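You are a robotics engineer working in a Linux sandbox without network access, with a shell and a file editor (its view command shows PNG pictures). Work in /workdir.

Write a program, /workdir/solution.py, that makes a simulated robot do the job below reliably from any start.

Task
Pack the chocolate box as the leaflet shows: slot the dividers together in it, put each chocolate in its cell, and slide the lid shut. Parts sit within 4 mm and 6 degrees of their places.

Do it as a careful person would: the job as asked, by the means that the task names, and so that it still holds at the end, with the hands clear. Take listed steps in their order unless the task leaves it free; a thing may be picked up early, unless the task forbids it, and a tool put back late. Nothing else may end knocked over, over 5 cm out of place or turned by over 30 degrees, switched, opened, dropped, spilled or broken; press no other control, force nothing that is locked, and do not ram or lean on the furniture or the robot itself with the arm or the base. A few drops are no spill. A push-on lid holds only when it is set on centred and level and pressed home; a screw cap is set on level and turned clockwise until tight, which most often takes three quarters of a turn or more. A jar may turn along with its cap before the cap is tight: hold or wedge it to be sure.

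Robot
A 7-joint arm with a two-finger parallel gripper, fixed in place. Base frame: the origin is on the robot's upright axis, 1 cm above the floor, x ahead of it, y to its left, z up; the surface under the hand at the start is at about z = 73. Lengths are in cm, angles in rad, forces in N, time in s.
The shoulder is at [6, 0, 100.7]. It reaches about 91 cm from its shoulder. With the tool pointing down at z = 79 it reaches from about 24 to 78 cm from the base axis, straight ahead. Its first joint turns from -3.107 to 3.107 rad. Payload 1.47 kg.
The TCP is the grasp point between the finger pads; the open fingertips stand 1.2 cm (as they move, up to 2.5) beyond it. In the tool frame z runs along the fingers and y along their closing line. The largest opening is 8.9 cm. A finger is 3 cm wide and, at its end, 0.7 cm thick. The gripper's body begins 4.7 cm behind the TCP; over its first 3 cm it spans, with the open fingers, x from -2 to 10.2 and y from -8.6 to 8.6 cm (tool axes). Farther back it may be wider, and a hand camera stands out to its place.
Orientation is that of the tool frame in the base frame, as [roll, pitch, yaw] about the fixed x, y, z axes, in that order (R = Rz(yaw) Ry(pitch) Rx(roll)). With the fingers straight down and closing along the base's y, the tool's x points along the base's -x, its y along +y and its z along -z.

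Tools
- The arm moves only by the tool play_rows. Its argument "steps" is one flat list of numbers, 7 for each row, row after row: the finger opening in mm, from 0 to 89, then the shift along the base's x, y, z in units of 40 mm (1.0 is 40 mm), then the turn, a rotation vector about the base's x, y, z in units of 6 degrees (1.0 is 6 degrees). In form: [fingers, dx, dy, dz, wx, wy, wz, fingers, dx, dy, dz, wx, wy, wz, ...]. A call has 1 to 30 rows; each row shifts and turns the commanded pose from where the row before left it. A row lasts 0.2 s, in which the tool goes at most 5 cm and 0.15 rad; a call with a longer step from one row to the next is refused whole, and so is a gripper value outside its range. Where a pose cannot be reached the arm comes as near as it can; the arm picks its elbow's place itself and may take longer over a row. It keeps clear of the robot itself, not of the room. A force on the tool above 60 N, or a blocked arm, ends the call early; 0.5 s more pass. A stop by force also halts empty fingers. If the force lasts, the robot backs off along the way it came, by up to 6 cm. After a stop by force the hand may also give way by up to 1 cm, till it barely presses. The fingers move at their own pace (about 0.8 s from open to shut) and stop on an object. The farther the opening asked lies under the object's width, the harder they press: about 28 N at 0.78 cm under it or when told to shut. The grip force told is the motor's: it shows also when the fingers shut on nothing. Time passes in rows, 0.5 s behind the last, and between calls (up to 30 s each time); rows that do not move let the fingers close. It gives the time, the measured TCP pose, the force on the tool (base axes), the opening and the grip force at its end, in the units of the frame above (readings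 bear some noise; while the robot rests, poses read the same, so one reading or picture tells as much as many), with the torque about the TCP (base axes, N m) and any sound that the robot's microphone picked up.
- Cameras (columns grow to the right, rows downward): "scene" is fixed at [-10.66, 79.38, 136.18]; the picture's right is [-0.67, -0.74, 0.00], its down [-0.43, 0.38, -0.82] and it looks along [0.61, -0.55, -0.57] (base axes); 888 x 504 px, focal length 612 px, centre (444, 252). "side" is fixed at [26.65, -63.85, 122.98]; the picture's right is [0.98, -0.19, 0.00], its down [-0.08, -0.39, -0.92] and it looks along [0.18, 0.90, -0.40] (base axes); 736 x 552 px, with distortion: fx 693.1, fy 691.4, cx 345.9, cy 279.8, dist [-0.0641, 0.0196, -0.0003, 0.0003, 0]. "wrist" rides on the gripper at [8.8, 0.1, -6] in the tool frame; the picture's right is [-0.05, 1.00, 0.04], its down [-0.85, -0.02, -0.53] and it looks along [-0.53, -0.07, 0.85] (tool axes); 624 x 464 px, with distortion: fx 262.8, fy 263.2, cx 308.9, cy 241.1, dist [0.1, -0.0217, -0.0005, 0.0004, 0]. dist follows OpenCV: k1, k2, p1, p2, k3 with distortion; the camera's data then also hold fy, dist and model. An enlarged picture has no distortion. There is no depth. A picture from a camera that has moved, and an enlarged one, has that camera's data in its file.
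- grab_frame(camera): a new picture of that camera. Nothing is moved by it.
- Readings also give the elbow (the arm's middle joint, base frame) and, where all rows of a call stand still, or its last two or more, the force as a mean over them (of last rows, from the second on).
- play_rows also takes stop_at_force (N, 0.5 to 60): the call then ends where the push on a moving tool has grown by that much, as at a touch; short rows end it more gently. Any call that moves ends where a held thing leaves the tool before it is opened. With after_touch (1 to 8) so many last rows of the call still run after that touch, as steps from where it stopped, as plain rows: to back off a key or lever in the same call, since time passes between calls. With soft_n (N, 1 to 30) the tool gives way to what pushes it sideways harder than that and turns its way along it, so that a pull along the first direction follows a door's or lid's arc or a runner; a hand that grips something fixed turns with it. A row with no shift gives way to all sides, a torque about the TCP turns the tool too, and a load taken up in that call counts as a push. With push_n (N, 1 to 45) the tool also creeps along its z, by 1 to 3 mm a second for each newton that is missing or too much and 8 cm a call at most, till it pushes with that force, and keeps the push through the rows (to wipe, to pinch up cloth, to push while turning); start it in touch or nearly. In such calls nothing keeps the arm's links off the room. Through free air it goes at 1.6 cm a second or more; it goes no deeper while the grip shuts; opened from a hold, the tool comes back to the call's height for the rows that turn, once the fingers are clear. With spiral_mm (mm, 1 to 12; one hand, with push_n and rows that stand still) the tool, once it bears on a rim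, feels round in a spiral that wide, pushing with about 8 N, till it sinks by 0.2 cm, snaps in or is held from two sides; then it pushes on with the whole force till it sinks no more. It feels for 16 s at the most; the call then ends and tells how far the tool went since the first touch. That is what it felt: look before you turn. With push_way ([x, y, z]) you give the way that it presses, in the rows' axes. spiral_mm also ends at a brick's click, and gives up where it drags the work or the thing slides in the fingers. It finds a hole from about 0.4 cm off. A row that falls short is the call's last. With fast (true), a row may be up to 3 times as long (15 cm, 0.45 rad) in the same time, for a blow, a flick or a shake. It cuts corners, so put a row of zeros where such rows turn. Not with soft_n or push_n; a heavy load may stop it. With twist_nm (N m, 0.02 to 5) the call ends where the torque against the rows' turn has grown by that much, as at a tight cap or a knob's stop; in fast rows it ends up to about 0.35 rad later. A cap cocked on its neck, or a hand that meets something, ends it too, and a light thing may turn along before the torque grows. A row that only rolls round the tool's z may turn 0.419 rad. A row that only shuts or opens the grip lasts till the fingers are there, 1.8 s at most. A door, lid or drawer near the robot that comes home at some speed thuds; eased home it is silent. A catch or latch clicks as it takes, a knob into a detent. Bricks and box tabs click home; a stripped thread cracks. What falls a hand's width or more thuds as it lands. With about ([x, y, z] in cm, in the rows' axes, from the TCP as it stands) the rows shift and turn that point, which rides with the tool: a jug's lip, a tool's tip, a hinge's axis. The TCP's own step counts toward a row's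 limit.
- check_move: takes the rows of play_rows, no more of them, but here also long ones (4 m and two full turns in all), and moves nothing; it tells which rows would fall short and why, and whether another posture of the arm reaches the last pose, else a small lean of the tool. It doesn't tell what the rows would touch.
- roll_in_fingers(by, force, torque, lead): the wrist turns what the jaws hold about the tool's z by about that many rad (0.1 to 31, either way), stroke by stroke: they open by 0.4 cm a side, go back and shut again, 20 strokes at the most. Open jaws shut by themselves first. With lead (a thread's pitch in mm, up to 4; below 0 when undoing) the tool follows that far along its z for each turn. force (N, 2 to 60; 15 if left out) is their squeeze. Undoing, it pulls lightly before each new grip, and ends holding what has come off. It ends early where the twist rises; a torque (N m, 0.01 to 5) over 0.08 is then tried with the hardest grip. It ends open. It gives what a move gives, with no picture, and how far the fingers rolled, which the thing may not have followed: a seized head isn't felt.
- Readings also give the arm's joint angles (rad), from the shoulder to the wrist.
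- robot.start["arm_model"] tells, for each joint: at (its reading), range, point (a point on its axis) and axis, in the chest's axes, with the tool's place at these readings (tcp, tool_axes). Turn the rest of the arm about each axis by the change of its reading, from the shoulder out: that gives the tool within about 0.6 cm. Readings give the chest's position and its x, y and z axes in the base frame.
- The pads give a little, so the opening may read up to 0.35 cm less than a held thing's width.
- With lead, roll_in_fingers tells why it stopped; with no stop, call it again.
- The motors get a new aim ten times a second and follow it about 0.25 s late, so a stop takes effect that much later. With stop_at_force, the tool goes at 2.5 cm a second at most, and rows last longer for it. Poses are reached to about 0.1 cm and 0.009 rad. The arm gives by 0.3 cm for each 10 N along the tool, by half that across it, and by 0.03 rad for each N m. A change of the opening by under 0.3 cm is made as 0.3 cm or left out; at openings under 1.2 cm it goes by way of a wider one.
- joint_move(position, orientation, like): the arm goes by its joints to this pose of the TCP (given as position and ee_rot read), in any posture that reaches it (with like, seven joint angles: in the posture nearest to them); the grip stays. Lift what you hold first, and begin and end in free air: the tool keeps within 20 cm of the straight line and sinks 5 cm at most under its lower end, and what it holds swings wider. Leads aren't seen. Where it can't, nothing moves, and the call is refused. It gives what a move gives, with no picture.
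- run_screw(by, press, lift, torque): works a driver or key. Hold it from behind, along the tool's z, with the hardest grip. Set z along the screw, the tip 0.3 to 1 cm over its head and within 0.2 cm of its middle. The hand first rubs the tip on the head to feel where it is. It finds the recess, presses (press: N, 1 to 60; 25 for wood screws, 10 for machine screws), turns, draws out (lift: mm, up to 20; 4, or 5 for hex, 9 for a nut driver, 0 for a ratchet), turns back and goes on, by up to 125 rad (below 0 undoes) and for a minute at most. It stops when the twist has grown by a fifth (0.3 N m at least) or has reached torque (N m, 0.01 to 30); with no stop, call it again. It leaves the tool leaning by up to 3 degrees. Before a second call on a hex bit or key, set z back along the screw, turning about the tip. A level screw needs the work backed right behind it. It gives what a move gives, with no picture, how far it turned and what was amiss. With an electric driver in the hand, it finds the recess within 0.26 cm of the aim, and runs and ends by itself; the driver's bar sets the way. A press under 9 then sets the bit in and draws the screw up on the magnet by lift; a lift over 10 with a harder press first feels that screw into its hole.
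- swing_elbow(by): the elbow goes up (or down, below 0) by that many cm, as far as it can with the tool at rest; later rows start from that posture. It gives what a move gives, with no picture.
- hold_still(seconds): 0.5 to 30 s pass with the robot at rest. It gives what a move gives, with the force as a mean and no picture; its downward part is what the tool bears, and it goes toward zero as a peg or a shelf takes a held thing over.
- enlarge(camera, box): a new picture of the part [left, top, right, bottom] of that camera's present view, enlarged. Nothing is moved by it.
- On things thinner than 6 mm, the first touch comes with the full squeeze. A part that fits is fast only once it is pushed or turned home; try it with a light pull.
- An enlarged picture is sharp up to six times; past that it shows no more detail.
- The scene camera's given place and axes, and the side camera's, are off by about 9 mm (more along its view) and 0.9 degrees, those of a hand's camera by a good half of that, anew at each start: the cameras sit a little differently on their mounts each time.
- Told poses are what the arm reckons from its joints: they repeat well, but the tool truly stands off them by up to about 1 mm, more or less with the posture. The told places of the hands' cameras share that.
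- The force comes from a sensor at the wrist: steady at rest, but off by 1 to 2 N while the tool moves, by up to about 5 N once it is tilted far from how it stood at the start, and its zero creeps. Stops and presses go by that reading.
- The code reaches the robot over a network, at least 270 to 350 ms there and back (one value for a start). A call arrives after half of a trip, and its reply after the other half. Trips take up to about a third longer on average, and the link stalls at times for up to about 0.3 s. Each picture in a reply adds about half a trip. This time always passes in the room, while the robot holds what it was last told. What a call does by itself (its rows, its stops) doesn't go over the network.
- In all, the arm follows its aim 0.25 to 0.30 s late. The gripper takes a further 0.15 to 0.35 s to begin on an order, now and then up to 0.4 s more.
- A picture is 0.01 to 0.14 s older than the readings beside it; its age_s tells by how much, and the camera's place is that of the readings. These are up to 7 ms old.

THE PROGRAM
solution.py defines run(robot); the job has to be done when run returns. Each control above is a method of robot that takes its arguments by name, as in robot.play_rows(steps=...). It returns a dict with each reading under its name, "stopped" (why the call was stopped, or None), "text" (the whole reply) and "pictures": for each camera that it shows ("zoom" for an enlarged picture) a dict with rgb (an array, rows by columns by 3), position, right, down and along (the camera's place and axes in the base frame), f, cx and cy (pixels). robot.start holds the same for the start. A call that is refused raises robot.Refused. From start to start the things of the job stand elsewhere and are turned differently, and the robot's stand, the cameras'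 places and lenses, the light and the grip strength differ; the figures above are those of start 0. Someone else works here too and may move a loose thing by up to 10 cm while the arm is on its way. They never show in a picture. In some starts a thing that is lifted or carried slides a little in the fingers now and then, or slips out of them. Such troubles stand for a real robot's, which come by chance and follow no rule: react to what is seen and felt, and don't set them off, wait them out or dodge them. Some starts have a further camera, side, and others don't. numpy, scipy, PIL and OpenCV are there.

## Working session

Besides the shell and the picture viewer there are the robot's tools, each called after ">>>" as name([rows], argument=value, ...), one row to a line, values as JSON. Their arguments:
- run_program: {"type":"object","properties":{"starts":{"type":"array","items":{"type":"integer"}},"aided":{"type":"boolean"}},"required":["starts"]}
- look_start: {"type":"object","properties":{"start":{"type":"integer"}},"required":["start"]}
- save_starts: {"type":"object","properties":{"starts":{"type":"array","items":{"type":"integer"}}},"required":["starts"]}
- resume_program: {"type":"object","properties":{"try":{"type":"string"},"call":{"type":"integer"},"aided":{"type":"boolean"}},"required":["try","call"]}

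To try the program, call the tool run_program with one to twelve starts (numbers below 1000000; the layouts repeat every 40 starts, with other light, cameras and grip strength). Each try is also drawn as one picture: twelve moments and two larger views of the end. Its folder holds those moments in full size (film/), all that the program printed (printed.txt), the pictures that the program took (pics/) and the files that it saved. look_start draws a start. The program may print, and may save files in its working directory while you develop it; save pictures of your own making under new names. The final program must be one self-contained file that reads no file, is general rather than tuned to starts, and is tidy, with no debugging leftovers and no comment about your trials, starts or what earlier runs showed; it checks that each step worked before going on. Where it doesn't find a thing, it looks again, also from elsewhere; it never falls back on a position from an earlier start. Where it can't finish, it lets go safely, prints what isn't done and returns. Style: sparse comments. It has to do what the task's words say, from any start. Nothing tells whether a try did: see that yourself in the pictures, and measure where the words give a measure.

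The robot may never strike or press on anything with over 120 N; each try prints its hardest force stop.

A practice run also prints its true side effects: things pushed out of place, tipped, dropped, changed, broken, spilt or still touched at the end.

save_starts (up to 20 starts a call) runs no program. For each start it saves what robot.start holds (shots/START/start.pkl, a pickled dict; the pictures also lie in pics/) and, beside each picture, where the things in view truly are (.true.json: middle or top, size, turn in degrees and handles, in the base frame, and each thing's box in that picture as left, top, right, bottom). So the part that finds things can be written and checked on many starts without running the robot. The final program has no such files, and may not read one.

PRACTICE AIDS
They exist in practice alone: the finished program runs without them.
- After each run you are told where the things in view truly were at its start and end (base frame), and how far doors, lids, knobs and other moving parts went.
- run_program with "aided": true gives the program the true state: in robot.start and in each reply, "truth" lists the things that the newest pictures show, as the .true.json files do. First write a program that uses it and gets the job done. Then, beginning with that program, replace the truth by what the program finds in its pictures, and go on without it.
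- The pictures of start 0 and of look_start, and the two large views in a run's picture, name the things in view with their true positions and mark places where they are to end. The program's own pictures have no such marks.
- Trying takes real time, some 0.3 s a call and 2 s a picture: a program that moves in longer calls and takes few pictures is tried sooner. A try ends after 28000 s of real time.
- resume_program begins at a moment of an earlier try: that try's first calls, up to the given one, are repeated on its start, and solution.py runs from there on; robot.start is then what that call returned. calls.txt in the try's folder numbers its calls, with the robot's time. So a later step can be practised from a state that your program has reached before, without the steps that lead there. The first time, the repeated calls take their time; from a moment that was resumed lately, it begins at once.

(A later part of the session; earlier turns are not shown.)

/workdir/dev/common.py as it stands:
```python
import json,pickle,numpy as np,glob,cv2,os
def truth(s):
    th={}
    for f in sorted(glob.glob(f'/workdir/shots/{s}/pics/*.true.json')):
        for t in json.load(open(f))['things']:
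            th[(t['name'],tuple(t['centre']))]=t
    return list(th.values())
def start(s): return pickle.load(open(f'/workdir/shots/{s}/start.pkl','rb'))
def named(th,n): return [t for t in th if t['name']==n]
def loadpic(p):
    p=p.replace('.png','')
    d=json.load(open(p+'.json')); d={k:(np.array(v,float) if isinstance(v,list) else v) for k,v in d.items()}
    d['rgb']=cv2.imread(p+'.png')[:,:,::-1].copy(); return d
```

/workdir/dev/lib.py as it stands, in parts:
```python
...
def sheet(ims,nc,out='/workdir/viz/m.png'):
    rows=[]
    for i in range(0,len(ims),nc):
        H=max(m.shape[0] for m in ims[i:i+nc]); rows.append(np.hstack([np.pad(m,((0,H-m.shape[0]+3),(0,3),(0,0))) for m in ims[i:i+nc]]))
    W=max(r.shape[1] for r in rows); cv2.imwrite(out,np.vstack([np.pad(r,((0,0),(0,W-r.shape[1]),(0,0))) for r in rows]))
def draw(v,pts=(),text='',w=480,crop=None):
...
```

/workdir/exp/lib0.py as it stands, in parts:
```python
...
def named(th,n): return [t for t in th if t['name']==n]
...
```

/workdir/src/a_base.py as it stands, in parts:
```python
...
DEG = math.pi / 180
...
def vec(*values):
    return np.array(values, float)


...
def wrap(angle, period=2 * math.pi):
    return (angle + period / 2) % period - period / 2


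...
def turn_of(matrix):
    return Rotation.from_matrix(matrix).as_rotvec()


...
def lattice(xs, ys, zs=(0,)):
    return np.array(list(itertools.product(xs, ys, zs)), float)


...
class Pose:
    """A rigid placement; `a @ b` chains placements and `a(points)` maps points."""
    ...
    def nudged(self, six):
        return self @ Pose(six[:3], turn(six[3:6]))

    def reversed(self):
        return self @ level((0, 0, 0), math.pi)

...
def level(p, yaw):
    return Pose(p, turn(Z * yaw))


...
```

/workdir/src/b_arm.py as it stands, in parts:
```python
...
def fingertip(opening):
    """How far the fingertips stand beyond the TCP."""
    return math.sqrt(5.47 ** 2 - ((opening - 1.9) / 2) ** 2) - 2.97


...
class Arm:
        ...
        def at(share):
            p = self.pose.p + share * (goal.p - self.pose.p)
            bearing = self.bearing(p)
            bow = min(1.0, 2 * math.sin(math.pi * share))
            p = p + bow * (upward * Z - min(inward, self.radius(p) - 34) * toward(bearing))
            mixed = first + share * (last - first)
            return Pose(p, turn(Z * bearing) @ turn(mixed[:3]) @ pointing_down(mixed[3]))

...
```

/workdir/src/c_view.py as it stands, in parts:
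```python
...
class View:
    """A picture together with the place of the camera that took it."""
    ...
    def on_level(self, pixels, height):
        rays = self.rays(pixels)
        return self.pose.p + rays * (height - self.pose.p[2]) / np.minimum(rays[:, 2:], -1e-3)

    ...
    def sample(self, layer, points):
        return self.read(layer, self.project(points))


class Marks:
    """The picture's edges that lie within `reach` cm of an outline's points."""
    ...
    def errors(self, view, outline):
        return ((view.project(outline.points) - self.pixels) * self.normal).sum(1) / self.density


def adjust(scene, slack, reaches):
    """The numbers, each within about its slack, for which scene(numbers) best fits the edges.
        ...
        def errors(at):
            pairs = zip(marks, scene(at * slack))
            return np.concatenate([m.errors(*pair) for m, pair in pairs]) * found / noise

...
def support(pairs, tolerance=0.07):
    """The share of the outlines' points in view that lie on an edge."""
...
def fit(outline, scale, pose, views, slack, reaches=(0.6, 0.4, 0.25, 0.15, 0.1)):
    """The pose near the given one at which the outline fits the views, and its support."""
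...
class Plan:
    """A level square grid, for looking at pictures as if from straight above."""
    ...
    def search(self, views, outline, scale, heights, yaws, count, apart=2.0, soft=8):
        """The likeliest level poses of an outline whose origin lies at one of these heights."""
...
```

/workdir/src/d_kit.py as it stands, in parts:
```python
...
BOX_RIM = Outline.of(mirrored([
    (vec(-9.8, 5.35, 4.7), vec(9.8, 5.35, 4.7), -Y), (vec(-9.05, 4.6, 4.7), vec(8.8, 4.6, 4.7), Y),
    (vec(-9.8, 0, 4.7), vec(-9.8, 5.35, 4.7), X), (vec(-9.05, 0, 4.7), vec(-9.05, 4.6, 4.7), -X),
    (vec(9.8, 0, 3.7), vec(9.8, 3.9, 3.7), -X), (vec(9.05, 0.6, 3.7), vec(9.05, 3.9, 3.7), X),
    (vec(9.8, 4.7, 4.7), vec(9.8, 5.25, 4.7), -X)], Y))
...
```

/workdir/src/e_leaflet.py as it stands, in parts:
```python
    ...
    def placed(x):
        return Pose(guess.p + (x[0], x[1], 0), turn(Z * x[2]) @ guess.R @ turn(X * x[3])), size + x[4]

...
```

>>> run_program(starts=[2,4,5,18,20,21,26,29,31,36,39], aided=true)

```text
start 2: the program ran to its end; ended at 83 s after 43 calls; force stops 0; side effects: none; picture: runs/011_start2/film.png
truly, at the start (base frame, cm): chocolate box middle [44.4, 42.0, 75.5], turned 24.0 degrees; long divider middle [35.5, 71.4, 75.1], turned 4.0 degrees; short divider middle [40.0, 64.3, 75.1], turned -174.0 degrees; short divider middle [38.9, 62.2, 75.1], turned -178.0 degrees; short divider middle [37.3, 56.6, 75.1], turned 179.0 degrees; dark chocolate truffle middle [52.8, 17.5, 75.0], turned -60.0 degrees; gold foil praline middle [63.6, 9.4, 75.1], turned -9.0 degrees; white chocolate praline middle [56.9, 22.1, 74.8], turned 16.0 degrees; red foil praline middle [68.8, 6.2, 74.8], turned -126.0 degrees; white chocolate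 praline middle [61.8, 21.5, 74.8], turned -133.0 degrees; red foil praline middle [69.2, 12.5, 74.8], turned -173.0 degrees; dark chocolate truffle middle [57.8, 16.2, 75.0], turned -103.0 degrees; gold foil praline middle [67.1, 17.9, 75.1], turned 147.0 degrees; sliding lid middle [76.9, 33.6, 74.9], turned -50.0 degrees; chocolate platter middle [62.4, 16.0, 73.4], turned -35.0 degrees
truly, at the end (base frame, cm): chocolate box middle [44.4, 42.0, 75.5], turned 24.0 degrees; long divider middle [35.5, 71.4, 75.1], turned 4.0 degrees; short divider middle [40.0, 64.3, 75.1], turned -174.0 degrees; short divider middle [38.9, 62.2, 75.1], turned -178.0 degrees; short divider middle [37.3, 56.6, 75.1], turned 179.0 degrees; dark chocolate truffle middle [52.8, 17.5, 75.0], turned -60.0 degrees; gold foil praline middle [63.6, 9.4, 75.1], turned -9.0 degrees; white chocolate praline middle [56.9, 22.1, 74.8], turned 16.0 degrees; red foil praline middle [68.8, 6.2, 74.8], turned -126.0 degrees; white chocolate praline middle [61.8, 21.5, 74.8], turned -133.0 degrees; red foil praline middle [69.2, 12.5, 74.8], turned -173.0 degrees; dark chocolate truffle middle [57.8, 16.2, 75.0], turned -103.0 degrees; gold foil praline middle [67.1, 17.9, 75.1], turned 147.0 degrees; sliding lid middle [76.9, 33.6, 74.9], turned -50.0 degrees; lid rest middle [71.4, 30.9, 73.7], turned -82.0 degrees; chocolate platter middle [62.4, 16.0, 73.4], turned -35.0 degrees
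leaflet [ 5.6 -0.2  0. ] True
time 82.2 q7err 0.25688125580023025

start 4: the program ran to its end; ended at 79 s after 40 calls; force stops 0; side effects: none; picture: runs/011_start4/film.png
truly, at the start (base frame, cm): chocolate box middle [39.6, 49.0, 75.5], turned 54.0 degrees; long divider middle [7.6, 60.8, 75.1], turned 40.0 degrees; short divider middle [10.3, 57.9, 75.1], turned -145.0 degrees; short divider middle [11.2, 54.7, 75.1], turned -145.0 degrees; short divider middle [13.6, 53.2, 75.1], turned 37.0 degrees; dark chocolate truffle middle [41.0, 29.4, 75.0], turned -73.0 degrees; gold foil praline middle [47.9, 34.2, 75.2], turned 20.0 degrees; white chocolate praline middle [45.2, 25.8, 74.8], turned -52.0 degrees; red foil praline middle [53.9, 16.3, 74.9], turned -115.0 degrees; white chocolate praline middle [59.9, 22.5, 74.8], turned 52.0 degrees; red foil praline middle [51.1, 31.7, 74.9], turned 104.0 degrees; dark chocolate truffle middle [50.7, 22.0, 75.0], turned 138.0 degrees; gold foil praline middle [55.5, 23.0, 75.2], turned 146.0 degrees; sliding lid middle [65.0, 33.2, 75.1], turned 34.0 degrees; chocolate platter middle [50.9, 25.1, 73.4], turned -45.0 degrees; lid rest middle [64.2, 35.8, 73.8], turned -30.0 degrees
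truly, at the end (base frame, cm): chocolate box middle [39.6, 49.0, 75.5], turned 54.0 degrees; long divider middle [7.6, 60.8, 75.1], turned 40.0 degrees; short divider middle [10.3, 57.9, 75.1], turned -145.0 degrees; short divider middle [11.2, 54.7, 75.1], turned -145.0 degrees; short divider middle [13.6, 53.2, 75.1], turned 37.0 degrees; dark chocolate truffle middle [41.0, 29.4, 75.0], turned -73.0 degrees; gold foil praline middle [47.9, 34.2, 75.2], turned 20.0 degrees; white chocolate praline middle [45.2, 25.8, 74.8], turned -52.0 degrees; red foil praline middle [53.9, 16.3, 74.9], turned -115.0 degrees; white chocolate praline middle [59.9, 22.5, 74.8], turned 52.0 degrees; red foil praline middle [51.1, 31.7, 74.9], turned 104.0 degrees; dark chocolate truffle middle [50.7, 22.0, 75.0], turned 138.0 degrees; gold foil praline middle [55.5, 23.0, 75.2], turned 146.0 degrees; sliding lid middle [65.0, 33.2, 75.1], turned 34.0 degrees; chocolate platter middle [50.9, 25.1, 73.4], turned -45.0 degrees; lid rest middle [64.2, 35.8, 73.8], turned -30.0 degrees
leaflet [-0.5  0.7  0. ] True
time 78.8 q7err 0.2167527915503376

start 5: the program ran to its end; ended at 77 s after 40 calls; force stops 0; side effects: none; picture: runs/011_start5/film.png
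truly, at the start (base frame, cm): chocolate box middle [25.0, 50.2, 76.4], turned 126.0 degrees; long divider middle [5.9, 72.4, 75.4], turned 55.0 degrees; short divider middle [13.6, 70.2, 76.0], turned -118.0 degrees; short divider middle [15.9, 69.1, 76.0], turned -118.0 degrees; short divider middle [17.9, 68.2, 76.0], turned -121.0 degrees; dark chocolate truffle middle [47.9, 9.5, 75.9], turned -1.0 degrees; gold foil praline middle [45.5, 21.9, 76.1], turned 88.0 degrees; white chocolate praline middle [39.7, 15.4, 75.7], turned -105.0 degrees; red foil praline middle [36.6, 18.2, 75.8], turned 4.0 degrees; white chocolate praline middle [44.4, 14.4, 75.7], turned -101.0 degrees; red foil praline middle [52.7, 14.2, 75.8], turned 20.0 degrees; dark chocolate truffle middle [38.7, 27.0, 75.9], turned -174.0 degrees; gold foil praline middle [49.1, 16.9, 76.1], turned 95.0 degrees; sliding lid middle [52.4, 36.6, 76.2], turned -48.0 degrees; chocolate platter middle [44.8, 17.2, 74.4], turned -37.0 degrees
truly, at the end (base frame, cm): chocolate box middle [25.0, 50.2, 76.4], turned 126.0 degrees; long divider middle [5.9, 72.4, 75.4], turned 55.0 degrees; short divider middle [13.6, 70.2, 76.0], turned -118.0 degrees; short divider middle [15.9, 69.1, 76.0], turned -118.0 degrees; short divider middle [17.9, 68.2, 76.0], turned -121.0 degrees; dark chocolate truffle middle [47.9, 9.5, 75.9], turned -1.0 degrees; gold foil praline middle [45.5, 21.9, 76.1], turned 88.0 degrees; white chocolate praline middle [39.7, 15.4, 75.7], turned -105.0 degrees; red foil praline middle [36.6, 18.2, 75.8], turned 4.0 degrees; white chocolate praline middle [44.4, 14.4, 75.7], turned -101.0 degrees; red foil praline middle [52.7, 14.2, 75.8], turned 20.0 degrees; dark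 chocolate truffle middle [38.7, 27.0, 75.9], turned -174.0 degrees; gold foil praline middle [49.1, 16.9, 76.1], turned 95.0 degrees; sliding lid middle [52.4, 36.6, 76.2], turned -48.0 degrees; lid rest middle [55.6, 41.2, 74.6], turned -97.0 degrees; chocolate box leaflet middle [40.6, 74.5, 88.3], turned -34.0 degrees
leaflet [-0.1  0.   0. ] True
time 76.2 q7err 0.2214030416397223

start 18: the program ran to its end; ended at 80 s after 41 calls; force stops 0; side effects: none; picture: runs/011_start18/film.png
truly, at the start (base frame, cm): chocolate box middle [38.6, 44.5, 75.4], turned 113.0 degrees; long divider middle [13.7, 53.7, 75.1], turned 37.0 degrees; short divider middle [13.6, 52.5, 75.1], turned -139.0 degrees; short divider middle [15.2, 49.7, 75.1], turned -135.0 degrees; short divider middle [17.6, 47.6, 75.1], turned -142.0 degrees; dark chocolate truffle middle [43.4, 4.0, 75.0], turned 96.0 degrees; gold foil praline middle [49.0, 3.9, 75.2], turned 78.0 degrees; white chocolate praline middle [38.8, 13.1, 74.8], turned 37.0 degrees; red foil praline middle [33.4, 18.0, 74.9], turned -176.0 degrees; white chocolate praline middle [39.9, 21.9, 74.8], turned 27.0 degrees; red foil praline middle [41.7, 18.2, 74.9], turned 116.0 degrees; dark chocolate truffle middle [41.1, 8.9, 75.0], turned -28.0 degrees; gold foil praline middle [45.1, 11.2, 75.2], turned -22.0 degrees; sliding lid middle [57.7, 28.0, 75.0], turned -57.0 degrees; divider block middle [14.9, 49.8, 73.9], turned -49.0 degrees
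truly, at the end (base frame, cm): chocolate box middle [38.6, 44.5, 75.4], turned 113.0 degrees; long divider middle [13.7, 53.7, 75.1], turned 37.0 degrees; short divider middle [13.6, 52.5, 75.1], turned -139.0 degrees; short divider middle [15.2, 49.7, 75.1], turned -135.0 degrees; short divider middle [17.6, 47.6, 75.1], turned -142.0 degrees; dark chocolate truffle middle [43.4, 4.0, 75.0], turned 96.0 degrees; gold foil praline middle [49.0, 3.9, 75.2], turned 78.0 degrees; white chocolate praline middle [38.8, 13.1, 74.8], turned 37.0 degrees; red foil praline middle [33.4, 18.0, 74.9], turned -176.0 degrees; white chocolate praline middle [39.9, 21.9, 74.8], turned 27.0 degrees; red foil praline middle [41.7, 18.2, 74.9], turned 116.0 degrees; dark chocolate truffle middle [41.1, 8.9, 75.0], turned -28.0 degrees; gold foil praline middle [45.1, 11.2, 75.2], turned -22.0 degrees; sliding lid middle [57.7, 28.0, 75.0], turned -57.0 degrees; chocolate box leaflet middle [52.9, 68.2, 87.6], turned -42.0 degrees; divider block middle [14.9, 49.8, 73.9], turned -49.0 degrees
leaflet [-1.  -1.4  0. ] True
time 78.9 q7err 0.17518805222191114

start 20: the program ran to its end; ended at 79 s after 41 calls; force stops 0; side effects: none; picture: runs/011_start20/film.png
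truly, at the start (base frame, cm): chocolate box middle [42.2, 43.8, 76.8], turned -69.0 degrees; long divider middle [28.7, 71.3, 76.5], turned 10.0 degrees; short divider middle [29.0, 65.6, 76.5], turned -163.0 degrees; short divider middle [30.1, 62.0, 76.5], turned -163.0 degrees; short divider middle [31.2, 58.4, 76.5], turned 17.0 degrees; dark chocolate truffle middle [52.0, 28.0, 76.4], turned -108.0 degrees; gold foil praline middle [62.5, 28.7, 76.6], turned 167.0 degrees; white chocolate praline middle [57.1, 26.2, 76.2], turned 132.0 degrees; red foil praline middle [66.2, 13.2, 76.3], turned 33.0 degrees; white chocolate praline middle [60.9, 21.1, 76.2], turned -44.0 degrees; red foil praline middle [68.8, 20.5, 76.3], turned -136.0 degrees; dark chocolate truffle middle [56.9, 30.9, 76.4], turned 170.0 degrees; gold foil praline middle [64.0, 24.2, 76.6], turned 99.0 degrees; sliding lid middle [81.2, 36.4, 76.7], turned 0.0 degrees; chocolate platter middle [61.7, 23.7, 74.8], turned -44.0 degrees
truly, at the end (base frame, cm): chocolate box middle [42.2, 43.8, 76.8], turned -69.0 degrees; long divider middle [28.7, 71.3, 76.5], turned 10.0 degrees; short divider middle [29.0, 65.6, 76.5], turned -163.0 degrees; short divider middle [30.1, 62.0, 76.5], turned -163.0 degrees; short divider middle [31.2, 58.4, 76.5], turned 17.0 degrees; dark chocolate truffle middle [52.0, 28.0, 76.4], turned -108.0 degrees; gold foil praline middle [62.5, 28.7, 76.6], turned 167.0 degrees; white chocolate praline middle [57.1, 26.2, 76.2], turned 132.0 degrees; red foil praline middle [66.2, 13.2, 76.3], turned 33.0 degrees; white chocolate praline middle [60.9, 21.1, 76.2], turned -44.0 degrees; red foil praline middle [68.8, 20.5, 76.3], turned -136.0 degrees;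 dark chocolate truffle middle [56.9, 30.9, 76.4], turned 170.0 degrees; gold foil praline middle [64.0, 24.2, 76.6], turned 99.0 degrees; sliding lid middle [81.2, 36.4, 76.7], turned 0.0 degrees; chocolate platter middle [61.7, 23.7, 74.8], turned -44.0 degrees; lid rest middle [83.0, 36.8, 75.1], turned -69.0 degrees
leaflet [ 1.7 -0.3  0. ] True
time 78.7 q7err 0.192913204333754

start 21: the program ran to its end; ended at 77 s after 40 calls; force stops 0; side effects: none; picture: runs/011_start21/film.png
truly, at the start (base frame, cm): chocolate box middle [26.5, 44.7, 76.4], turned 34.0 degrees; long divider middle [7.8, 70.0, 76.1], turned 53.0 degrees; short divider middle [8.3, 69.3, 76.1], turned -123.0 degrees; short divider middle [10.7, 67.4, 76.1], turned -125.0 degrees; short divider middle [15.3, 63.7, 76.1], turned 56.0 degrees; dark chocolate truffle middle [53.5, 24.3, 76.0], turned 52.0 degrees; gold foil praline middle [48.8, 22.8, 76.2], turned -76.0 degrees; white chocolate praline middle [44.0, 24.6, 75.8], turned -76.0 degrees; red foil praline middle [52.4, 15.6, 75.9], turned -48.0 degrees; white chocolate praline middle [50.0, 30.9, 75.8], turned -43.0 degrees; red foil praline middle [56.1, 21.1, 75.9], turned -67.0 degrees; dark chocolate truffle middle [44.5, 35.9, 76.0], turned 79.0 degrees; gold foil praline middle [41.5, 31.8, 76.2], turned -4.0 degrees; sliding lid middle [60.9, 34.4, 76.4], turned 6.0 degrees; chocolate platter middle [49.2, 26.2, 74.5], turned -48.0 degrees
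truly, at the end (base frame, cm): chocolate box middle [26.5, 44.7, 76.4], turned 34.0 degrees; long divider middle [7.8, 70.0, 76.1], turned 53.0 degrees; short divider middle [8.3, 69.3, 76.1], turned -123.0 degrees; short divider middle [10.7, 67.4, 76.1], turned -125.0 degrees; short divider middle [15.3, 63.7, 76.1], turned 56.0 degrees; dark chocolate truffle middle [53.5, 24.3, 76.0], turned 52.0 degrees; gold foil praline middle [48.8, 22.8, 76.2], turned -76.0 degrees; white chocolate praline middle [44.0, 24.6, 75.8], turned -76.0 degrees; red foil praline middle [52.4, 15.6, 75.9], turned -48.0 degrees; white chocolate praline middle [50.0, 30.9, 75.8], turned -43.0 degrees; red foil praline middle [56.1, 21.1, 75.9], turned -67.0 degrees; dark chocolate truffle middle [44.5, 35.9, 76.0], turned 79.0 degrees; gold foil praline middle [41.5, 31.8, 76.2], turned -4.0 degrees; sliding lid middle [60.9, 34.4, 76.4], turned 6.0 degrees; chocolate box leaflet middle [52.4, 64.6, 86.6], turned -45.0 degrees; lid rest middle [60.9, 33.1, 74.8], turned -45.0 degrees
leaflet [1.2 1.  0. ] True
time 76.5 q7err 0.16893480166117947

start 26: the program ran to its end; ended at 74 s after 40 calls; force stops 0; side effects: none; picture: runs/011_start26/film.png
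truly, at the start (base frame, cm): chocolate box middle [28.6, 59.7, 76.9], turned 109.0 degrees; long divider middle [3.3, 78.0, 76.5], turned 57.0 degrees; short divider middle [7.7, 75.8, 76.5], turned -121.0 degrees; short divider middle [9.9, 71.8, 76.5], turned -128.0 degrees; short divider middle [12.8, 70.3, 76.5], turned -122.0 degrees; dark chocolate truffle middle [41.4, 40.8, 76.5], turned -4.0 degrees; gold foil praline middle [44.3, 45.7, 76.7], turned 170.0 degrees; white chocolate praline middle [43.6, 35.7, 76.3], turned 44.0 degrees; red foil praline middle [52.8, 28.8, 76.4], turned -169.0 degrees; white chocolate praline middle [51.2, 40.1, 76.3], turned 32.0 degrees; red foil praline middle [58.6, 32.0, 76.4], turned 46.0 degrees; dark chocolate truffle middle [48.9, 32.0, 76.5], turned -28.0 degrees; gold foil praline middle [55.5, 36.4, 76.7], turned 106.0 degrees; sliding lid middle [62.1, 52.9, 76.8], turned -55.0 degrees
truly, at the end (base frame, cm): chocolate box middle [28.6, 59.7, 76.9], turned 109.0 degrees; long divider middle [3.3, 78.0, 76.5], turned 57.0 degrees; short divider middle [7.7, 75.8, 76.5], turned -121.0 degrees; short divider middle [9.9, 71.8, 76.5], turned -128.0 degrees; short divider middle [12.8, 70.3, 76.5], turned -122.0 degrees; dark chocolate truffle middle [41.4, 40.8, 76.5], turned -4.0 degrees; gold foil praline middle [44.3, 45.7, 76.7], turned 170.0 degrees; white chocolate praline middle [43.6, 35.7, 76.3], turned 44.0 degrees; red foil praline middle [52.8, 28.8, 76.4], turned -169.0 degrees; white chocolate praline middle [51.2, 40.1, 76.3], turned 32.0 degrees; red foil praline middle [58.6, 32.0, 76.4], turned 46.0 degrees; dark chocolate truffle middle [48.9, 32.0, 76.5], turned -28.0 degrees; gold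 foil praline middle [55.5, 36.4, 76.7], turned 106.0 degrees; sliding lid middle [62.1, 52.9, 76.8], turned -55.0 degrees; divider block middle [7.9, 75.0, 75.3], turned -33.0 degrees; chocolate box leaflet middle [44.4, 85.6, 88.8], turned -33.0 degrees
leaflet [0.3 0.2 0. ] True
time 73.0 q7err 0.1295365547457133

start 29: the program ran to its end; ended at 80 s after 41 calls; force stops 0; side effects: none; picture: runs/011_start29/film.png
truly, at the start (base frame, cm): chocolate box middle [41.5, 34.1, 76.3], turned 126.0 degrees; long divider middle [19.5, 59.4, 76.0], turned 52.0 degrees; short divider middle [23.8, 54.9, 76.0], turned -116.0 degrees; short divider middle [27.2, 53.3, 76.0], turned -116.0 degrees; short divider middle [30.5, 51.7, 76.0], turned -116.0 degrees; dark chocolate truffle middle [42.5, 6.4, 75.9], turned -176.0 degrees; gold foil praline middle [46.1, -1.3, 76.0], turned -117.0 degrees; white chocolate praline middle [45.7, 3.1, 75.6], turned 81.0 degrees; red foil praline middle [51.0, -7.7, 75.7], turned 153.0 degrees; white chocolate praline middle [52.8, 2.1, 75.6], turned -14.0 degrees; red foil praline middle [58.5, -1.8, 75.7], turned -36.0 degrees; dark chocolate truffle middle [50.5, 8.6, 75.9], turned -54.0 degrees; gold foil praline middle [45.9, 9.1, 76.0], turned 147.0 degrees; sliding lid middle [66.5, 17.2, 76.0], turned -72.0 degrees; chocolate box leaflet middle [53.0, 57.5, 87.7], turned -36.0 degrees; lid rest middle [60.9, 17.2, 74.6], turned -129.0 degrees
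truly, at the end (base frame, cm): chocolate box middle [41.5, 34.1, 76.3], turned 126.0 degrees; long divider middle [19.5, 59.4, 76.0], turned 52.0 degrees; short divider middle [23.8, 54.9, 76.0], turned -116.0 degrees; short divider middle [27.2, 53.3, 76.0], turned -116.0 degrees; short divider middle [30.5, 51.7, 76.0], turned -116.0 degrees; dark chocolate truffle middle [42.5, 6.4, 75.9], turned -176.0 degrees; gold foil praline middle [46.1, -1.3, 76.0], turned -117.0 degrees; white chocolate praline middle [45.7, 3.1, 75.6], turned 81.0 degrees; red foil praline middle [51.0, -7.7, 75.7], turned 153.0 degrees; white chocolate praline middle [52.8, 2.1, 75.6], turned -14.0 degrees; red foil praline middle [58.5, -1.8, 75.7], turned -36.0 degrees; dark chocolate truffle middle [50.5, 8.6, 75.9], turned -54.0 degrees; gold foil praline middle [45.9, 9.1, 76.0], turned 147.0 degrees; sliding lid middle [66.5, 17.2, 76.0], turned -72.0 degrees; chocolate box leaflet middle [53.0, 57.5, 87.7], turned -36.0 degrees; lid rest middle [60.9, 17.2, 74.6], turned -129.0 degrees
leaflet [-0.7  1.2  0. ] True
time 79.6 q7err 0.1943332218765988

start 31: the program ran to its end; ended at 80 s after 44 calls; force stops 0; side effects: none; picture: runs/011_start31/film.png
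truly, at the start (base frame, cm): chocolate box middle [26.8, 33.0, 75.8], turned 152.0 degrees; long divider middle [13.7, 61.2, 75.5], turned 21.0 degrees; short divider middle [13.1, 58.2, 75.5], turned -168.0 degrees; short divider middle [14.0, 56.3, 75.5], turned -161.0 degrees; short divider middle [15.5, 50.4, 74.9], turned -165.0 degrees; dark chocolate truffle middle [46.0, 11.5, 75.5], turned -147.0 degrees; gold foil praline middle [36.8, 16.4, 75.6], turned 63.0 degrees; white chocolate praline middle [40.6, 15.6, 75.2], turned -39.0 degrees; red foil praline middle [50.9, 14.8, 75.3], turned 173.0 degrees; white chocolate praline middle [45.8, 17.3, 75.2], turned 106.0 degrees; red foil praline middle [42.0, 20.3, 75.3], turned -80.0 degrees; dark chocolate truffle middle [56.2, 5.7, 75.5], turned -69.0 degrees; gold foil praline middle [50.1, 6.9, 75.6], turned -24.0 degrees; sliding lid middle [58.0, 20.4, 75.8], turned 123.0 degrees; divider block middle [13.4, 58.0, 74.3], turned -71.0 degrees; chocolate box leaflet middle [53.5, 68.7, 87.9], turned -34.0 degrees
truly, at the end (base frame, cm): chocolate box middle [26.8, 33.0, 75.8], turned 152.0 degrees; long divider middle [13.7, 61.2, 75.5], turned 21.0 degrees; short divider middle [13.1, 58.2, 75.5], turned -168.0 degrees; short divider middle [14.0, 56.3, 75.5], turned -161.0 degrees; short divider middle [15.5, 50.4, 74.9], turned -165.0 degrees; dark chocolate truffle middle [46.0, 11.5, 75.5], turned -147.0 degrees; gold foil praline middle [36.8, 16.4, 75.6], turned 63.0 degrees; white chocolate praline middle [40.6, 15.6, 75.2], turned -39.0 degrees; red foil praline middle [50.9, 14.8, 75.3], turned 173.0 degrees; white chocolate praline middle [45.8, 17.3, 75.2], turned 106.0 degrees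; red foil praline middle [42.0, 20.3, 75.3], turned -80.0 degrees; dark chocolate truffle middle [56.2, 5.7, 75.5], turned -69.0 degrees; gold foil praline middle [50.1, 6.9, 75.6], turned -24.0 degrees; sliding lid middle [58.0, 20.4, 75.8], turned 123.0 degrees; chocolate box leaflet middle [53.5, 68.7, 87.9], turned -34.0 degrees; divider block middle [13.4, 58.0, 74.3], turned -71.0 degrees
leaflet [2.1 1.5 0. ] True
time 79.5 q7err 0.26314540514960183

start 36: the program ran to its end; ended at 84 s after 42 calls; force stops 0; side effects: none; picture: runs/011_start36/film.png
truly, at the start (base frame, cm): chocolate box middle [18.3, 40.8, 76.9], turned 2.0 degrees; long divider middle [-0.7, 72.4, 76.5], turned 23.0 degrees; short divider middle [-2.5, 68.2, 76.5], turned -173.0 degrees; short divider middle [0.7, 63.3, 76.5], turned -166.0 degrees; short divider middle [1.5, 59.8, 76.5], turned 14.0 degrees; dark chocolate truffle middle [32.2, 23.2, 76.5], turned 88.0 degrees; gold foil praline middle [40.9, 18.4, 76.6], turned -22.0 degrees; white chocolate praline middle [36.9, 23.4, 76.2], turned 110.0 degrees; red foil praline middle [49.1, 14.7, 76.3], turned -13.0 degrees; white chocolate praline middle [37.9, 28.0, 76.2], turned -142.0 degrees; red foil praline middle [51.2, 19.7, 76.3], turned 162.0 degrees; dark chocolate truffle middle [32.4, 30.1, 76.5], turned 2.0 degrees; gold foil praline middle [43.8, 24.9, 76.6], turned 2.0 degrees; sliding lid middle [45.8, 45.5, 76.4], turned -8.0 degrees; chocolate platter middle [41.6, 23.6, 74.9], turned -29.0 degrees; lid rest middle [44.8, 43.9, 75.2], turned -73.0 degrees
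truly, at the end (base frame, cm): chocolate box middle [18.3, 40.8, 76.9], turned 2.0 degrees; long divider middle [-0.7, 72.4, 76.5], turned 23.0 degrees; short divider middle [-2.5, 68.2, 76.5], turned -173.0 degrees; short divider middle [0.7, 63.3, 76.5], turned -166.0 degrees; short divider middle [1.5, 59.8, 76.5], turned 14.0 degrees; dark chocolate truffle middle [32.2, 23.2, 76.5], turned 88.0 degrees; gold foil praline middle [40.9, 18.4, 76.6], turned -22.0 degrees; white chocolate praline middle [36.9, 23.4, 76.2], turned 110.0 degrees; red foil praline middle [49.1, 14.7, 76.3], turned -13.0 degrees; white chocolate praline middle [37.9, 28.0, 76.2], turned -142.0 degrees; red foil praline middle [51.2, 19.7, 76.3], turned 162.0 degrees; dark chocolate truffle middle [32.4, 30.1, 76.5], turned 2.0 degrees; gold foil praline middle [43.8, 24.9, 76.6], turned 2.0 degrees; sliding lid middle [45.8, 45.5, 76.4], turned -8.0 degrees; chocolate box leaflet middle [37.9, 74.2, 87.2], turned -32.0 degrees; lid rest middle [44.8, 43.9, 75.2], turned -73.0 degrees
leaflet [0.7 0.8 0. ] True
time 83.1 q7err 0.17161239904409786

start 39: the program ran to its end; ended at 75 s after 40 calls; force stops 0; side effects: none; picture: runs/011_start39/film.png
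truly, at the start (base frame, cm): chocolate box middle [38.9, 62.6, 75.4], turned 157.0 degrees; long divider middle [10.0, 70.0, 75.1], turned 34.0 degrees; short divider middle [10.1, 65.6, 75.1], turned -149.0 degrees; short divider middle [14.7, 64.5, 75.1], turned -149.0 degrees; short divider middle [15.0, 62.0, 75.1], turned -147.0 degrees; dark chocolate truffle middle [43.6, 29.5, 75.0], turned 77.0 degrees; gold foil praline middle [51.2, 22.3, 75.2], turned -22.0 degrees; white chocolate praline middle [47.3, 26.2, 74.8], turned -26.0 degrees; red foil praline middle [52.1, 18.5, 74.9], turned 172.0 degrees; white chocolate praline middle [48.2, 32.7, 74.8], turned 68.0 degrees; red foil praline middle [58.8, 22.5, 74.9], turned -175.0 degrees; dark chocolate truffle middle [44.5, 36.1, 75.0], turned -95.0 degrees; gold foil praline middle [56.1, 26.7, 75.2], turned 41.0 degrees; sliding lid middle [58.4, 42.9, 75.1], turned -111.0 degrees; divider block middle [12.2, 66.5, 73.9], turned -57.0 degrees
truly, at the end (base frame, cm): chocolate box middle [38.9, 62.6, 75.4], turned 157.0 degrees; long divider middle [10.0, 70.0, 75.1], turned 34.0 degrees; short divider middle [10.1, 65.6, 75.1], turned -149.0 degrees; short divider middle [14.7, 64.5, 75.1], turned -149.0 degrees; short divider middle [15.0, 62.0, 75.1], turned -147.0 degrees; dark chocolate truffle middle [43.6, 29.5, 75.0], turned 77.0 degrees; gold foil praline middle [51.2, 22.3, 75.2], turned -22.0 degrees; white chocolate praline middle [47.3, 26.2, 74.8], turned -26.0 degrees; red foil praline middle [52.1, 18.5, 74.9], turned 172.0 degrees; white chocolate praline middle [48.2, 32.7, 74.8], turned 68.0 degrees; red foil praline middle [58.8, 22.5, 74.9], turned -175.0 degrees; dark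 chocolate truffle middle [44.5, 36.1, 75.0], turned -95.0 degrees; gold foil praline middle [56.1, 26.7, 75.2], turned 41.0 degrees; sliding lid middle [58.4, 42.9, 75.1], turned -111.0 degrees; divider block middle [12.2, 66.5, 73.9], turned -57.0 degrees; lid rest middle [58.5, 45.6, 73.9], turned -27.0 degrees
leaflet [-1.1 -2.2  0. ] True
time 74.7 q7err 0.16514592185144172
```

```bash
cd /workdir && cat > src/f_box.py <<'E'
# ---------------------------------------------------------------- finding the box and the lid

def box_in(views, table, centre, radius, scales, slack=0.0):
    """The best fit of the box within the radius: its pose, scale and support."""
    plan, fits = Plan(centre, radius + 12, 0.3), [(None, 1, 0)]
    for scale in scales:
        for guess in plan.search(views, BOX_RIM, scale, [table], np.arange(0, 180, 3) * DEG, 2):
            for pose in (guess, guess.reversed()):
                pose, score = fit(BOX_RIM, scale, pose, views, (1, 1, slack, 0, 0, 0.1))
                fits.append((pose, scale, score * is_wood(views, pose(scale * BOX_RIM.points * (0.5, 0.9, 1)))))
    return max(fits, key=lambda found: found[2])


def is_wood(views, points):
    """The share of the points in view that show the colour of wood."""
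    colours = np.vstack([view.sample(view.colour, points) for view in views])
    r, g, b = colours[np.isfinite(colours).all(1)].T
    return np.sum((r > 1.05 * g) & (r > 1.15 * b)) / max(len(r), 1)


def calibrate(views, box, scale):
    """The correction to the wrist camera's place under which all views agree on the box."""
    def state(x):
        return Pose().nudged(x[:6]), box.nudged(x[6:12]), scale + x[12]

    def scene(x):
        correction, pose, size = state(x)
        rim = BOX_RIM.at(pose, size)
        return [(view.placed(view.pose @ correction), rim) for view in views]

    best = adjust(scene, (0.5, 0.5, 0.5, 0.01, 0.01, 0.01, 1, 1, 1.5, 0.002, 0.002, 0.05, 0.04),
                  (1.2, 1, 0.8, 0.6, 0.4, 0.3, 0.2, 0.15, 0.1))
    return *state(best), support(scene(best))


E
cat >> dev/lib.py <<'E'
def logs():
    for f in ['/workdir/runs/010_start1/log.pkl']+sorted(glob.glob('/workdir/runs/011_*/log.pkl'),key=lambda f:int(f.split('start')[1].split('/')[0])):
        s=int(f.split('start')[1].split('/')[0]); yield s,pickle.load(open(f,'rb'))
def views(log,tag,fix=Pose()): return [View(l['pic'],fix) for l in log if l['tag']==tag]
np.set_printoptions(suppress=True,linewidth=170,precision=3,legacy='1.25')
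E
cd dev && cat > t_box.py <<'E'
from lib import *
out={}
for s,log in logs():
    T=named(truth(s),'chocolate box')[0]; t=time.time()
    C=[box_in([v],74,v.on_level([v.centre],74)[0],30,(0.95,),2.0) for v in views(log,'survey')]
    b,sc,q=max(C,key=lambda c:c[2]); t1=time.time()-t
    V=views(log,'box'); b0=b; b=level([*b.p[:2],74],b.yaw)
    R=[calibrate(V,p,0.96) for p in(b,b.reversed())]; fix,b,sc,q=max(R,key=lambda r:r[3])
    print(s,np.round([c[2] for c in C],2),(b0.p-T['centre'])[:2].round(1),'|',np.round([r[3] for r in R],2),(b.p+Z*2.35*sc-T['centre']).round(2),round(wrap(b.yaw/DEG-T['yaw'],360),1),round(sc*19.6,2),T['size'][0],'tilt %.4f'%b.tilt,fix.p.round(2),turn_of(fix.R),'%.1f %.1f'%(t1,time.time()-t))
    out[s]=(fix.p,fix.R,b.p,b.R,sc)
pickle.dump(out,open('cal.pkl','wb'))
E
python t_box.py
```

```text
1 [0.17 0.95 0.9 ] [-0.1 -0. ] | [1.   0.78] [-0.07  0.03 -0.03] 0.3 18.54 18.9 tilt 0.0018 [-0.06 -0.11 -0.11] [-0.001  0.005 -0.003] 1.1 1.3
2 [0.09 0.96 0.76] [-1.  -0.1] | [1.   0.77] [-0.02  0.01 -0.07] 0.5 18.37 19.1 tilt 0.0023 [ 0.34 -1.06 -0.58] [ 0.001  0.012 -0.004] 1.1 1.3
4 [0.09 0.97 0.86] [0.1 0.3] | [0.99 0.88] [-0.05  0.   -0.1 ] 0.8 19.34 19.5 tilt 0.0013 [0.49 0.05 0.5 ] [-0.002 -0.001 -0.005] 1.1 1.4
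5 [0.03 0.25 0.6 ] [-0.6 -0.2] | [0.99 0.77] [-0.04  0.03 -0.07] 0.2 18.91 19.2 tilt 0.0008 [-0.17 -0.62 -0.47] [-0.004  0.008 -0.002] 1.1 1.4
18 [0.88 0.95 0.64] [0.1 0. ] | [0.95 0.76] [ 0.02 -0.03 -0.09] -0.1 19.41 18.3 tilt 0.0020 [ 0.47  0.29 -0.88] [-0.002 -0.006  0.012] 1.1 1.4
20 [0.88 0.93 0.7 ] [0.1 0.1] | [0.99 0.77] [-0.01 -0.06  0.04] -0.7 19.97 19.2 tilt 0.0011 [ 0.16  0.05 -1.1 ] [-0.006 -0.003  0.008] 1.1 1.4
21 [0.07 0.51 0.65] [-0.6 -0.3] | [1.   0.81] [ 0.02 -0.06 -0.04] -0.0 19.23 19.0 tilt 0.0008 [ 0.02 -0.24 -0.31] [0.005 0.013 0.002] 1.1 1.4
26 [0.79 0.83 0.83] [-0.3 -0.2] | [1.  0.8] [-0.11 -0.06  0.  ] -0.3 18.81 18.9 tilt 0.0007 [ 0.04 -0.13 -0.36] [ 0.001 -0.001  0.009] 1.1 1.4
29 [0.7  0.93 0.29] [0.3 0.3] | [1.   0.83] [-0.02  0.05  0.04] 0.7 18.39 19.3 tilt 0.0014 [-0.19 -0.14  0.02] [ 0.002  0.007 -0.001] 1.2 1.4
31 [0.07 0.14 0.1 ] [28.4 -6.9] | [0. 0.] [28.41 -6.91  0.46] -29.4 18.82 18.3 tilt 0.0000 [0. 0. 0.] [0. 0. 0.] 1.2 1.4
36 [0.06 0.72 0.38] [-0.1 -0.9] | [0.75 0.85] [ 0.05  0.13 -0.04] 0.5 20.0 18.9 tilt 0.0021 [-0.1  -0.53 -0.6 ] [ 0.014  0.002 -0.001] 1.2 1.4
39 [0.82 0.91 0.88] [0.4 0.1] | [1.  0.8] [ 0.   -0.02 -0.07] 0.3 18.62 18.2 tilt 0.0006 [-0.16  0.08 -0.28] [-0.001 -0.008  0.009] 1.1 1.4
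```

```bash
cd /workdir/dev && cat >> lib.py <<'E'
def cal(s):
    c=pickle.load(open('/workdir/dev/cal.pkl','rb'))[s]; return Pose(c[0],c[1]),Pose(c[2],c[3]),c[4]
E
python - <<'E'
from lib import *
ims=[]
for s,log in logs():
    if s==36:
        fix,b,sc=cal(s); ims+=[draw(v,[BOX_RIM.at(b,sc).points],s,400) for v in views(log,'box',fix)]
    if s in(1,20,2):
        fix,b,sc=cal(s)
        for l in log:
            if l['tag']=='finger':
                T=Pose(l['p'],l['R']); o=l['opening']; t=fingertip(o)
                ims.append(draw(View(l['pic'],fix),[T(lattice((-1.5,1.5),(-o/2-.7,-o/2,o/2,o/2+.7),np.arange(t-.35,-2,-.5))),T(lattice((-1.15,0,1.15),(-o/2-.7,-o/2-.2,o/2+.2,o/2+.7),(t,)))],s,400))
sheet(ims,5)
E
```

```text
(no output)
```

View /workdir/viz/m.png

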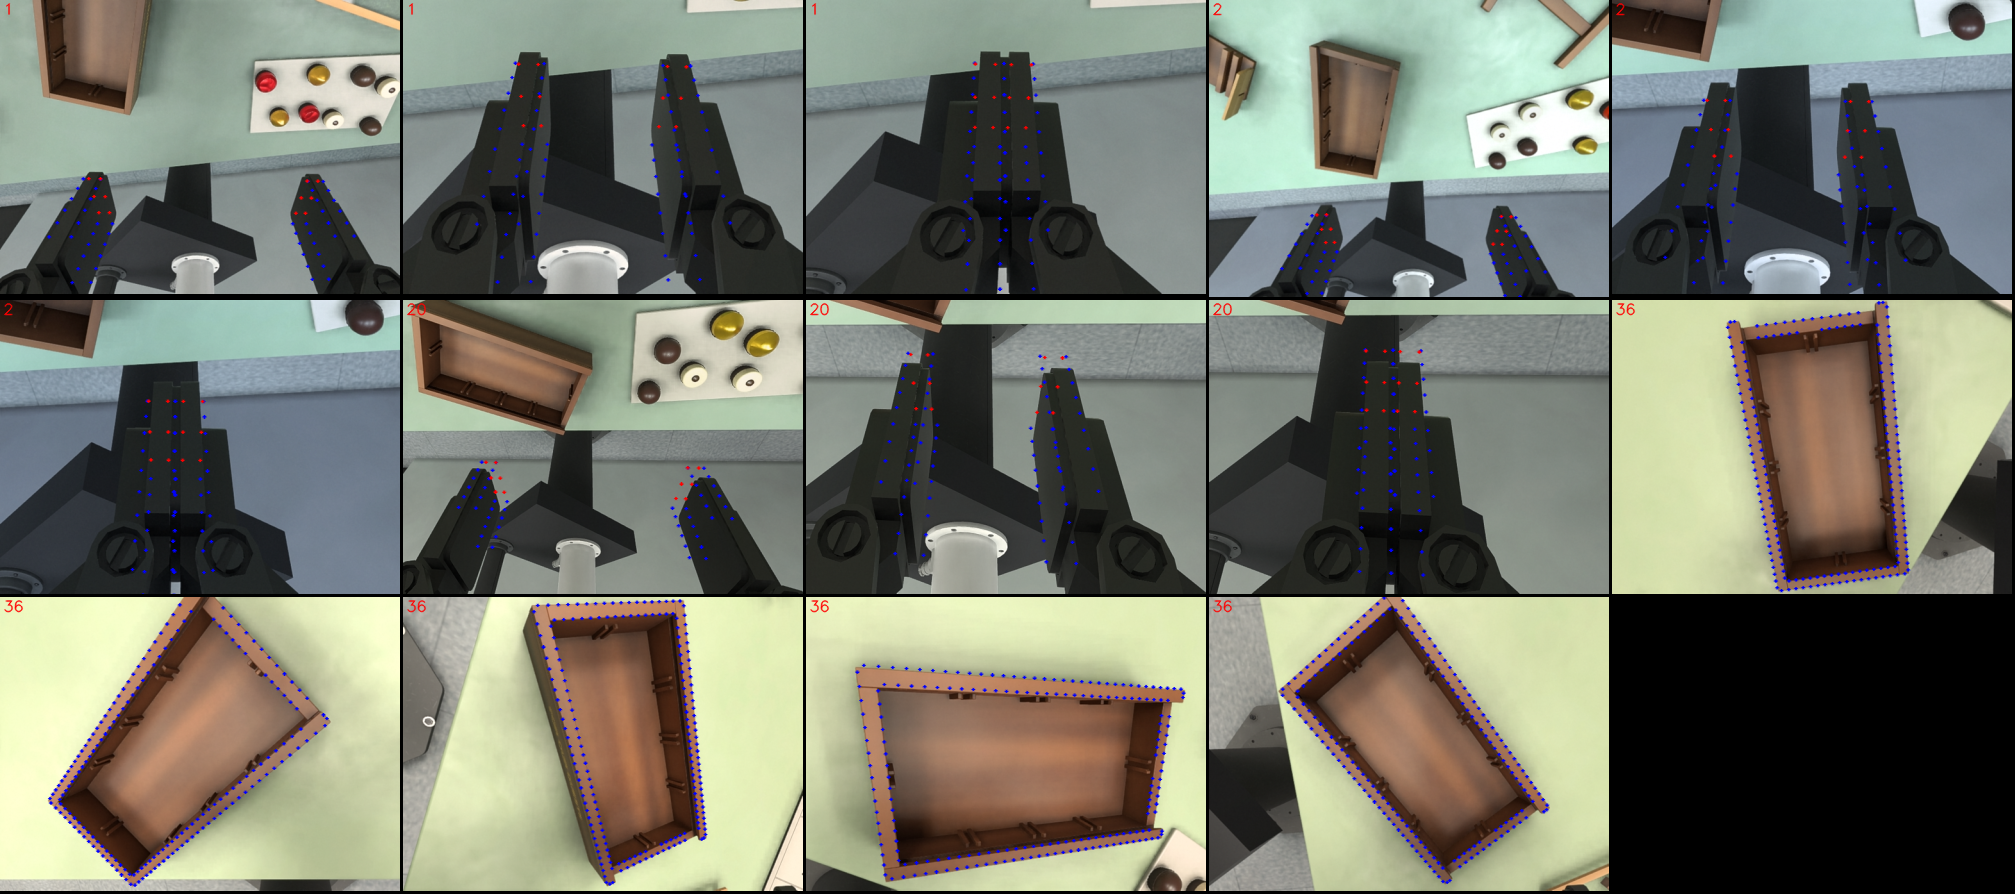

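```bash
cd /workdir/dev && cat > t_cal.py <<'E'
from lib import *
for s,log in logs():
    if s==31: continue
    fix,b,sc=cal(s); T=named(truth(s),'chocolate box')[0]; T2=[t['size'] for l in log for t in l['truth'] if t['name']=='chocolate box'][0]
    V=views(log,'box')+views(log,'survey')
    for fr in(0,1):
        def scene(x):
            out=[]; rim=BOX_RIM.at(b.nudged(x[6:12]),(sc+x[12])*vec(1,1+x[16],1))
            for v in V:
                w=v.placed(v.pose@fix.nudged(x[:6])); w.focal=v.focal*(1+x[13]); w.centre=v.centre+x[14:16]*v.focal; out.append((w,rim))
            return out
        x=adjust(scene,(.9,.9,.9,.02,.02,.02,1,1,1,.003,.003,.05,.05,.05*fr,.02*fr,.02*fr,.03*fr),(.5,.4,.3,.2,.15,.1,.1))
        e=np.concatenate([(lambda m:m.errors(v,o)[m.found])(Marks(v,o,.15)) for v,o in scene(x)[:5]])
        print(s,fr,'res %.3f'%np.median(abs(e)),'len %.2f'%((sc+x[12])*19.6),T['size'][0],T2[0],'f,c,asp',x[13:],fix.nudged(x[:6]).p.round(2),'dz %.2f'%(b.p[2]+x[8]+2.35*(sc+x[12])-T['centre'][2]),round(log[0]['pic']['f']))
E
python t_cal.py
```

```text
1 0 res 0.013 len 18.90 18.9 18.9 f,c,asp [0. 0. 0. 0.] [-0.09  0.   -0.55] dz -0.03 292
1 1 res 0.011 len 18.92 18.9 18.9 f,c,asp [-0.003 -0.004 -0.002 -0.003] [-0.12  0.   -0.47] dz -0.02 292
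2 0 res 0.012 len 19.06 19.1 19.1 f,c,asp [0. 0. 0. 0.] [ 0.31 -0.92 -1.45] dz -0.07 312
2 1 res 0.010 len 19.07 19.1 19.1 f,c,asp [-0.005  0.002 -0.005 -0.003] [ 0.34 -0.94 -1.33] dz -0.06 312
4 0 res 0.017 len 19.43 19.5 19.5 f,c,asp [0. 0. 0. 0.] [0.46 0.04 0.39] dz -0.10 325
4 1 res 0.016 len 19.45 19.5 19.5 f,c,asp [-0.002  0.002 -0.004 -0.001] [0.48 0.04 0.42] dz -0.09 325
5 0 res 0.016 len 19.11 19.2 19.2 f,c,asp [0. 0. 0. 0.] [-0.19 -0.63 -0.73] dz -0.06 257
5 1 res 0.014 len 19.14 19.2 19.2 f,c,asp [-0.011  0.001 -0.006 -0.004] [-0.16 -0.61 -0.48] dz -0.04 257
18 0 res 0.023 len 19.57 18.3 18.3 f,c,asp [0. 0. 0. 0.] [ 0.53  0.46 -1.03] dz -0.10 271
18 1 res 0.023 len 19.60 18.3 18.3 f,c,asp [ 0.014 -0.006 -0.001 -0.003] [ 0.49  0.37 -1.32] dz -0.13 271
20 0 res 0.017 len 19.17 19.2 19.2 f,c,asp [0. 0. 0. 0.] [ 0.21 -0.18 -0.17] dz 0.05 298
20 1 res 0.013 len 19.20 19.2 19.2 f,c,asp [-0.004 -0.002 -0.005 -0.005] [ 0.18 -0.21 -0.04] dz 0.02 298
21 0 res 0.016 len 18.93 19.0 19.0 f,c,asp [0. 0. 0. 0.] [ 0.03 -0.31  0.06] dz -0.04 281
21 1 res 0.018 len 18.93 19.0 19.0 f,c,asp [-0.003  0.001 -0.002 -0.001] [ 0.04 -0.31  0.13] dz -0.03 281
26 0 res 0.012 len 18.83 18.9 18.9 f,c,asp [0. 0. 0. 0.] [ 0.01 -0.14 -0.39] dz 0.01 270
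26 1 res 0.014 len 18.86 18.9 18.9 f,c,asp [-0.001 -0.    -0.002 -0.003] [ 0.01 -0.15 -0.35] dz 0.00 270
29 0 res 0.013 len 19.22 19.3 19.3 f,c,asp [0. 0. 0. 0.] [-0.17  0.02 -1.01] dz 0.04 259
29 1 res 0.013 len 19.23 19.3 19.3 f,c,asp [-0.004 -0.001 -0.006 -0.004] [-0.17 -0.02 -0.89] dz 0.06 259
36 0 res 0.021 len 18.90 18.9 18.9 f,c,asp [0. 0. 0. 0.] [-0.17 -0.86  0.65] dz -0.05 284
36 1 res 0.020 len 18.84 18.9 18.9 f,c,asp [-0.033 -0.    -0.01  -0.003] [-0.15 -0.8   1.35] dz 0.06 284
39 0 res 0.015 len 18.15 18.2 18.2 f,c,asp [0. 0. 0. 0.] [-0.25 -0.14  0.27] dz -0.07 257
39 1 res 0.015 len 18.17 18.2 18.2 f,c,asp [ 0.    -0.001 -0.001 -0.003] [-0.27 -0.13  0.26] dz -0.06 257
```

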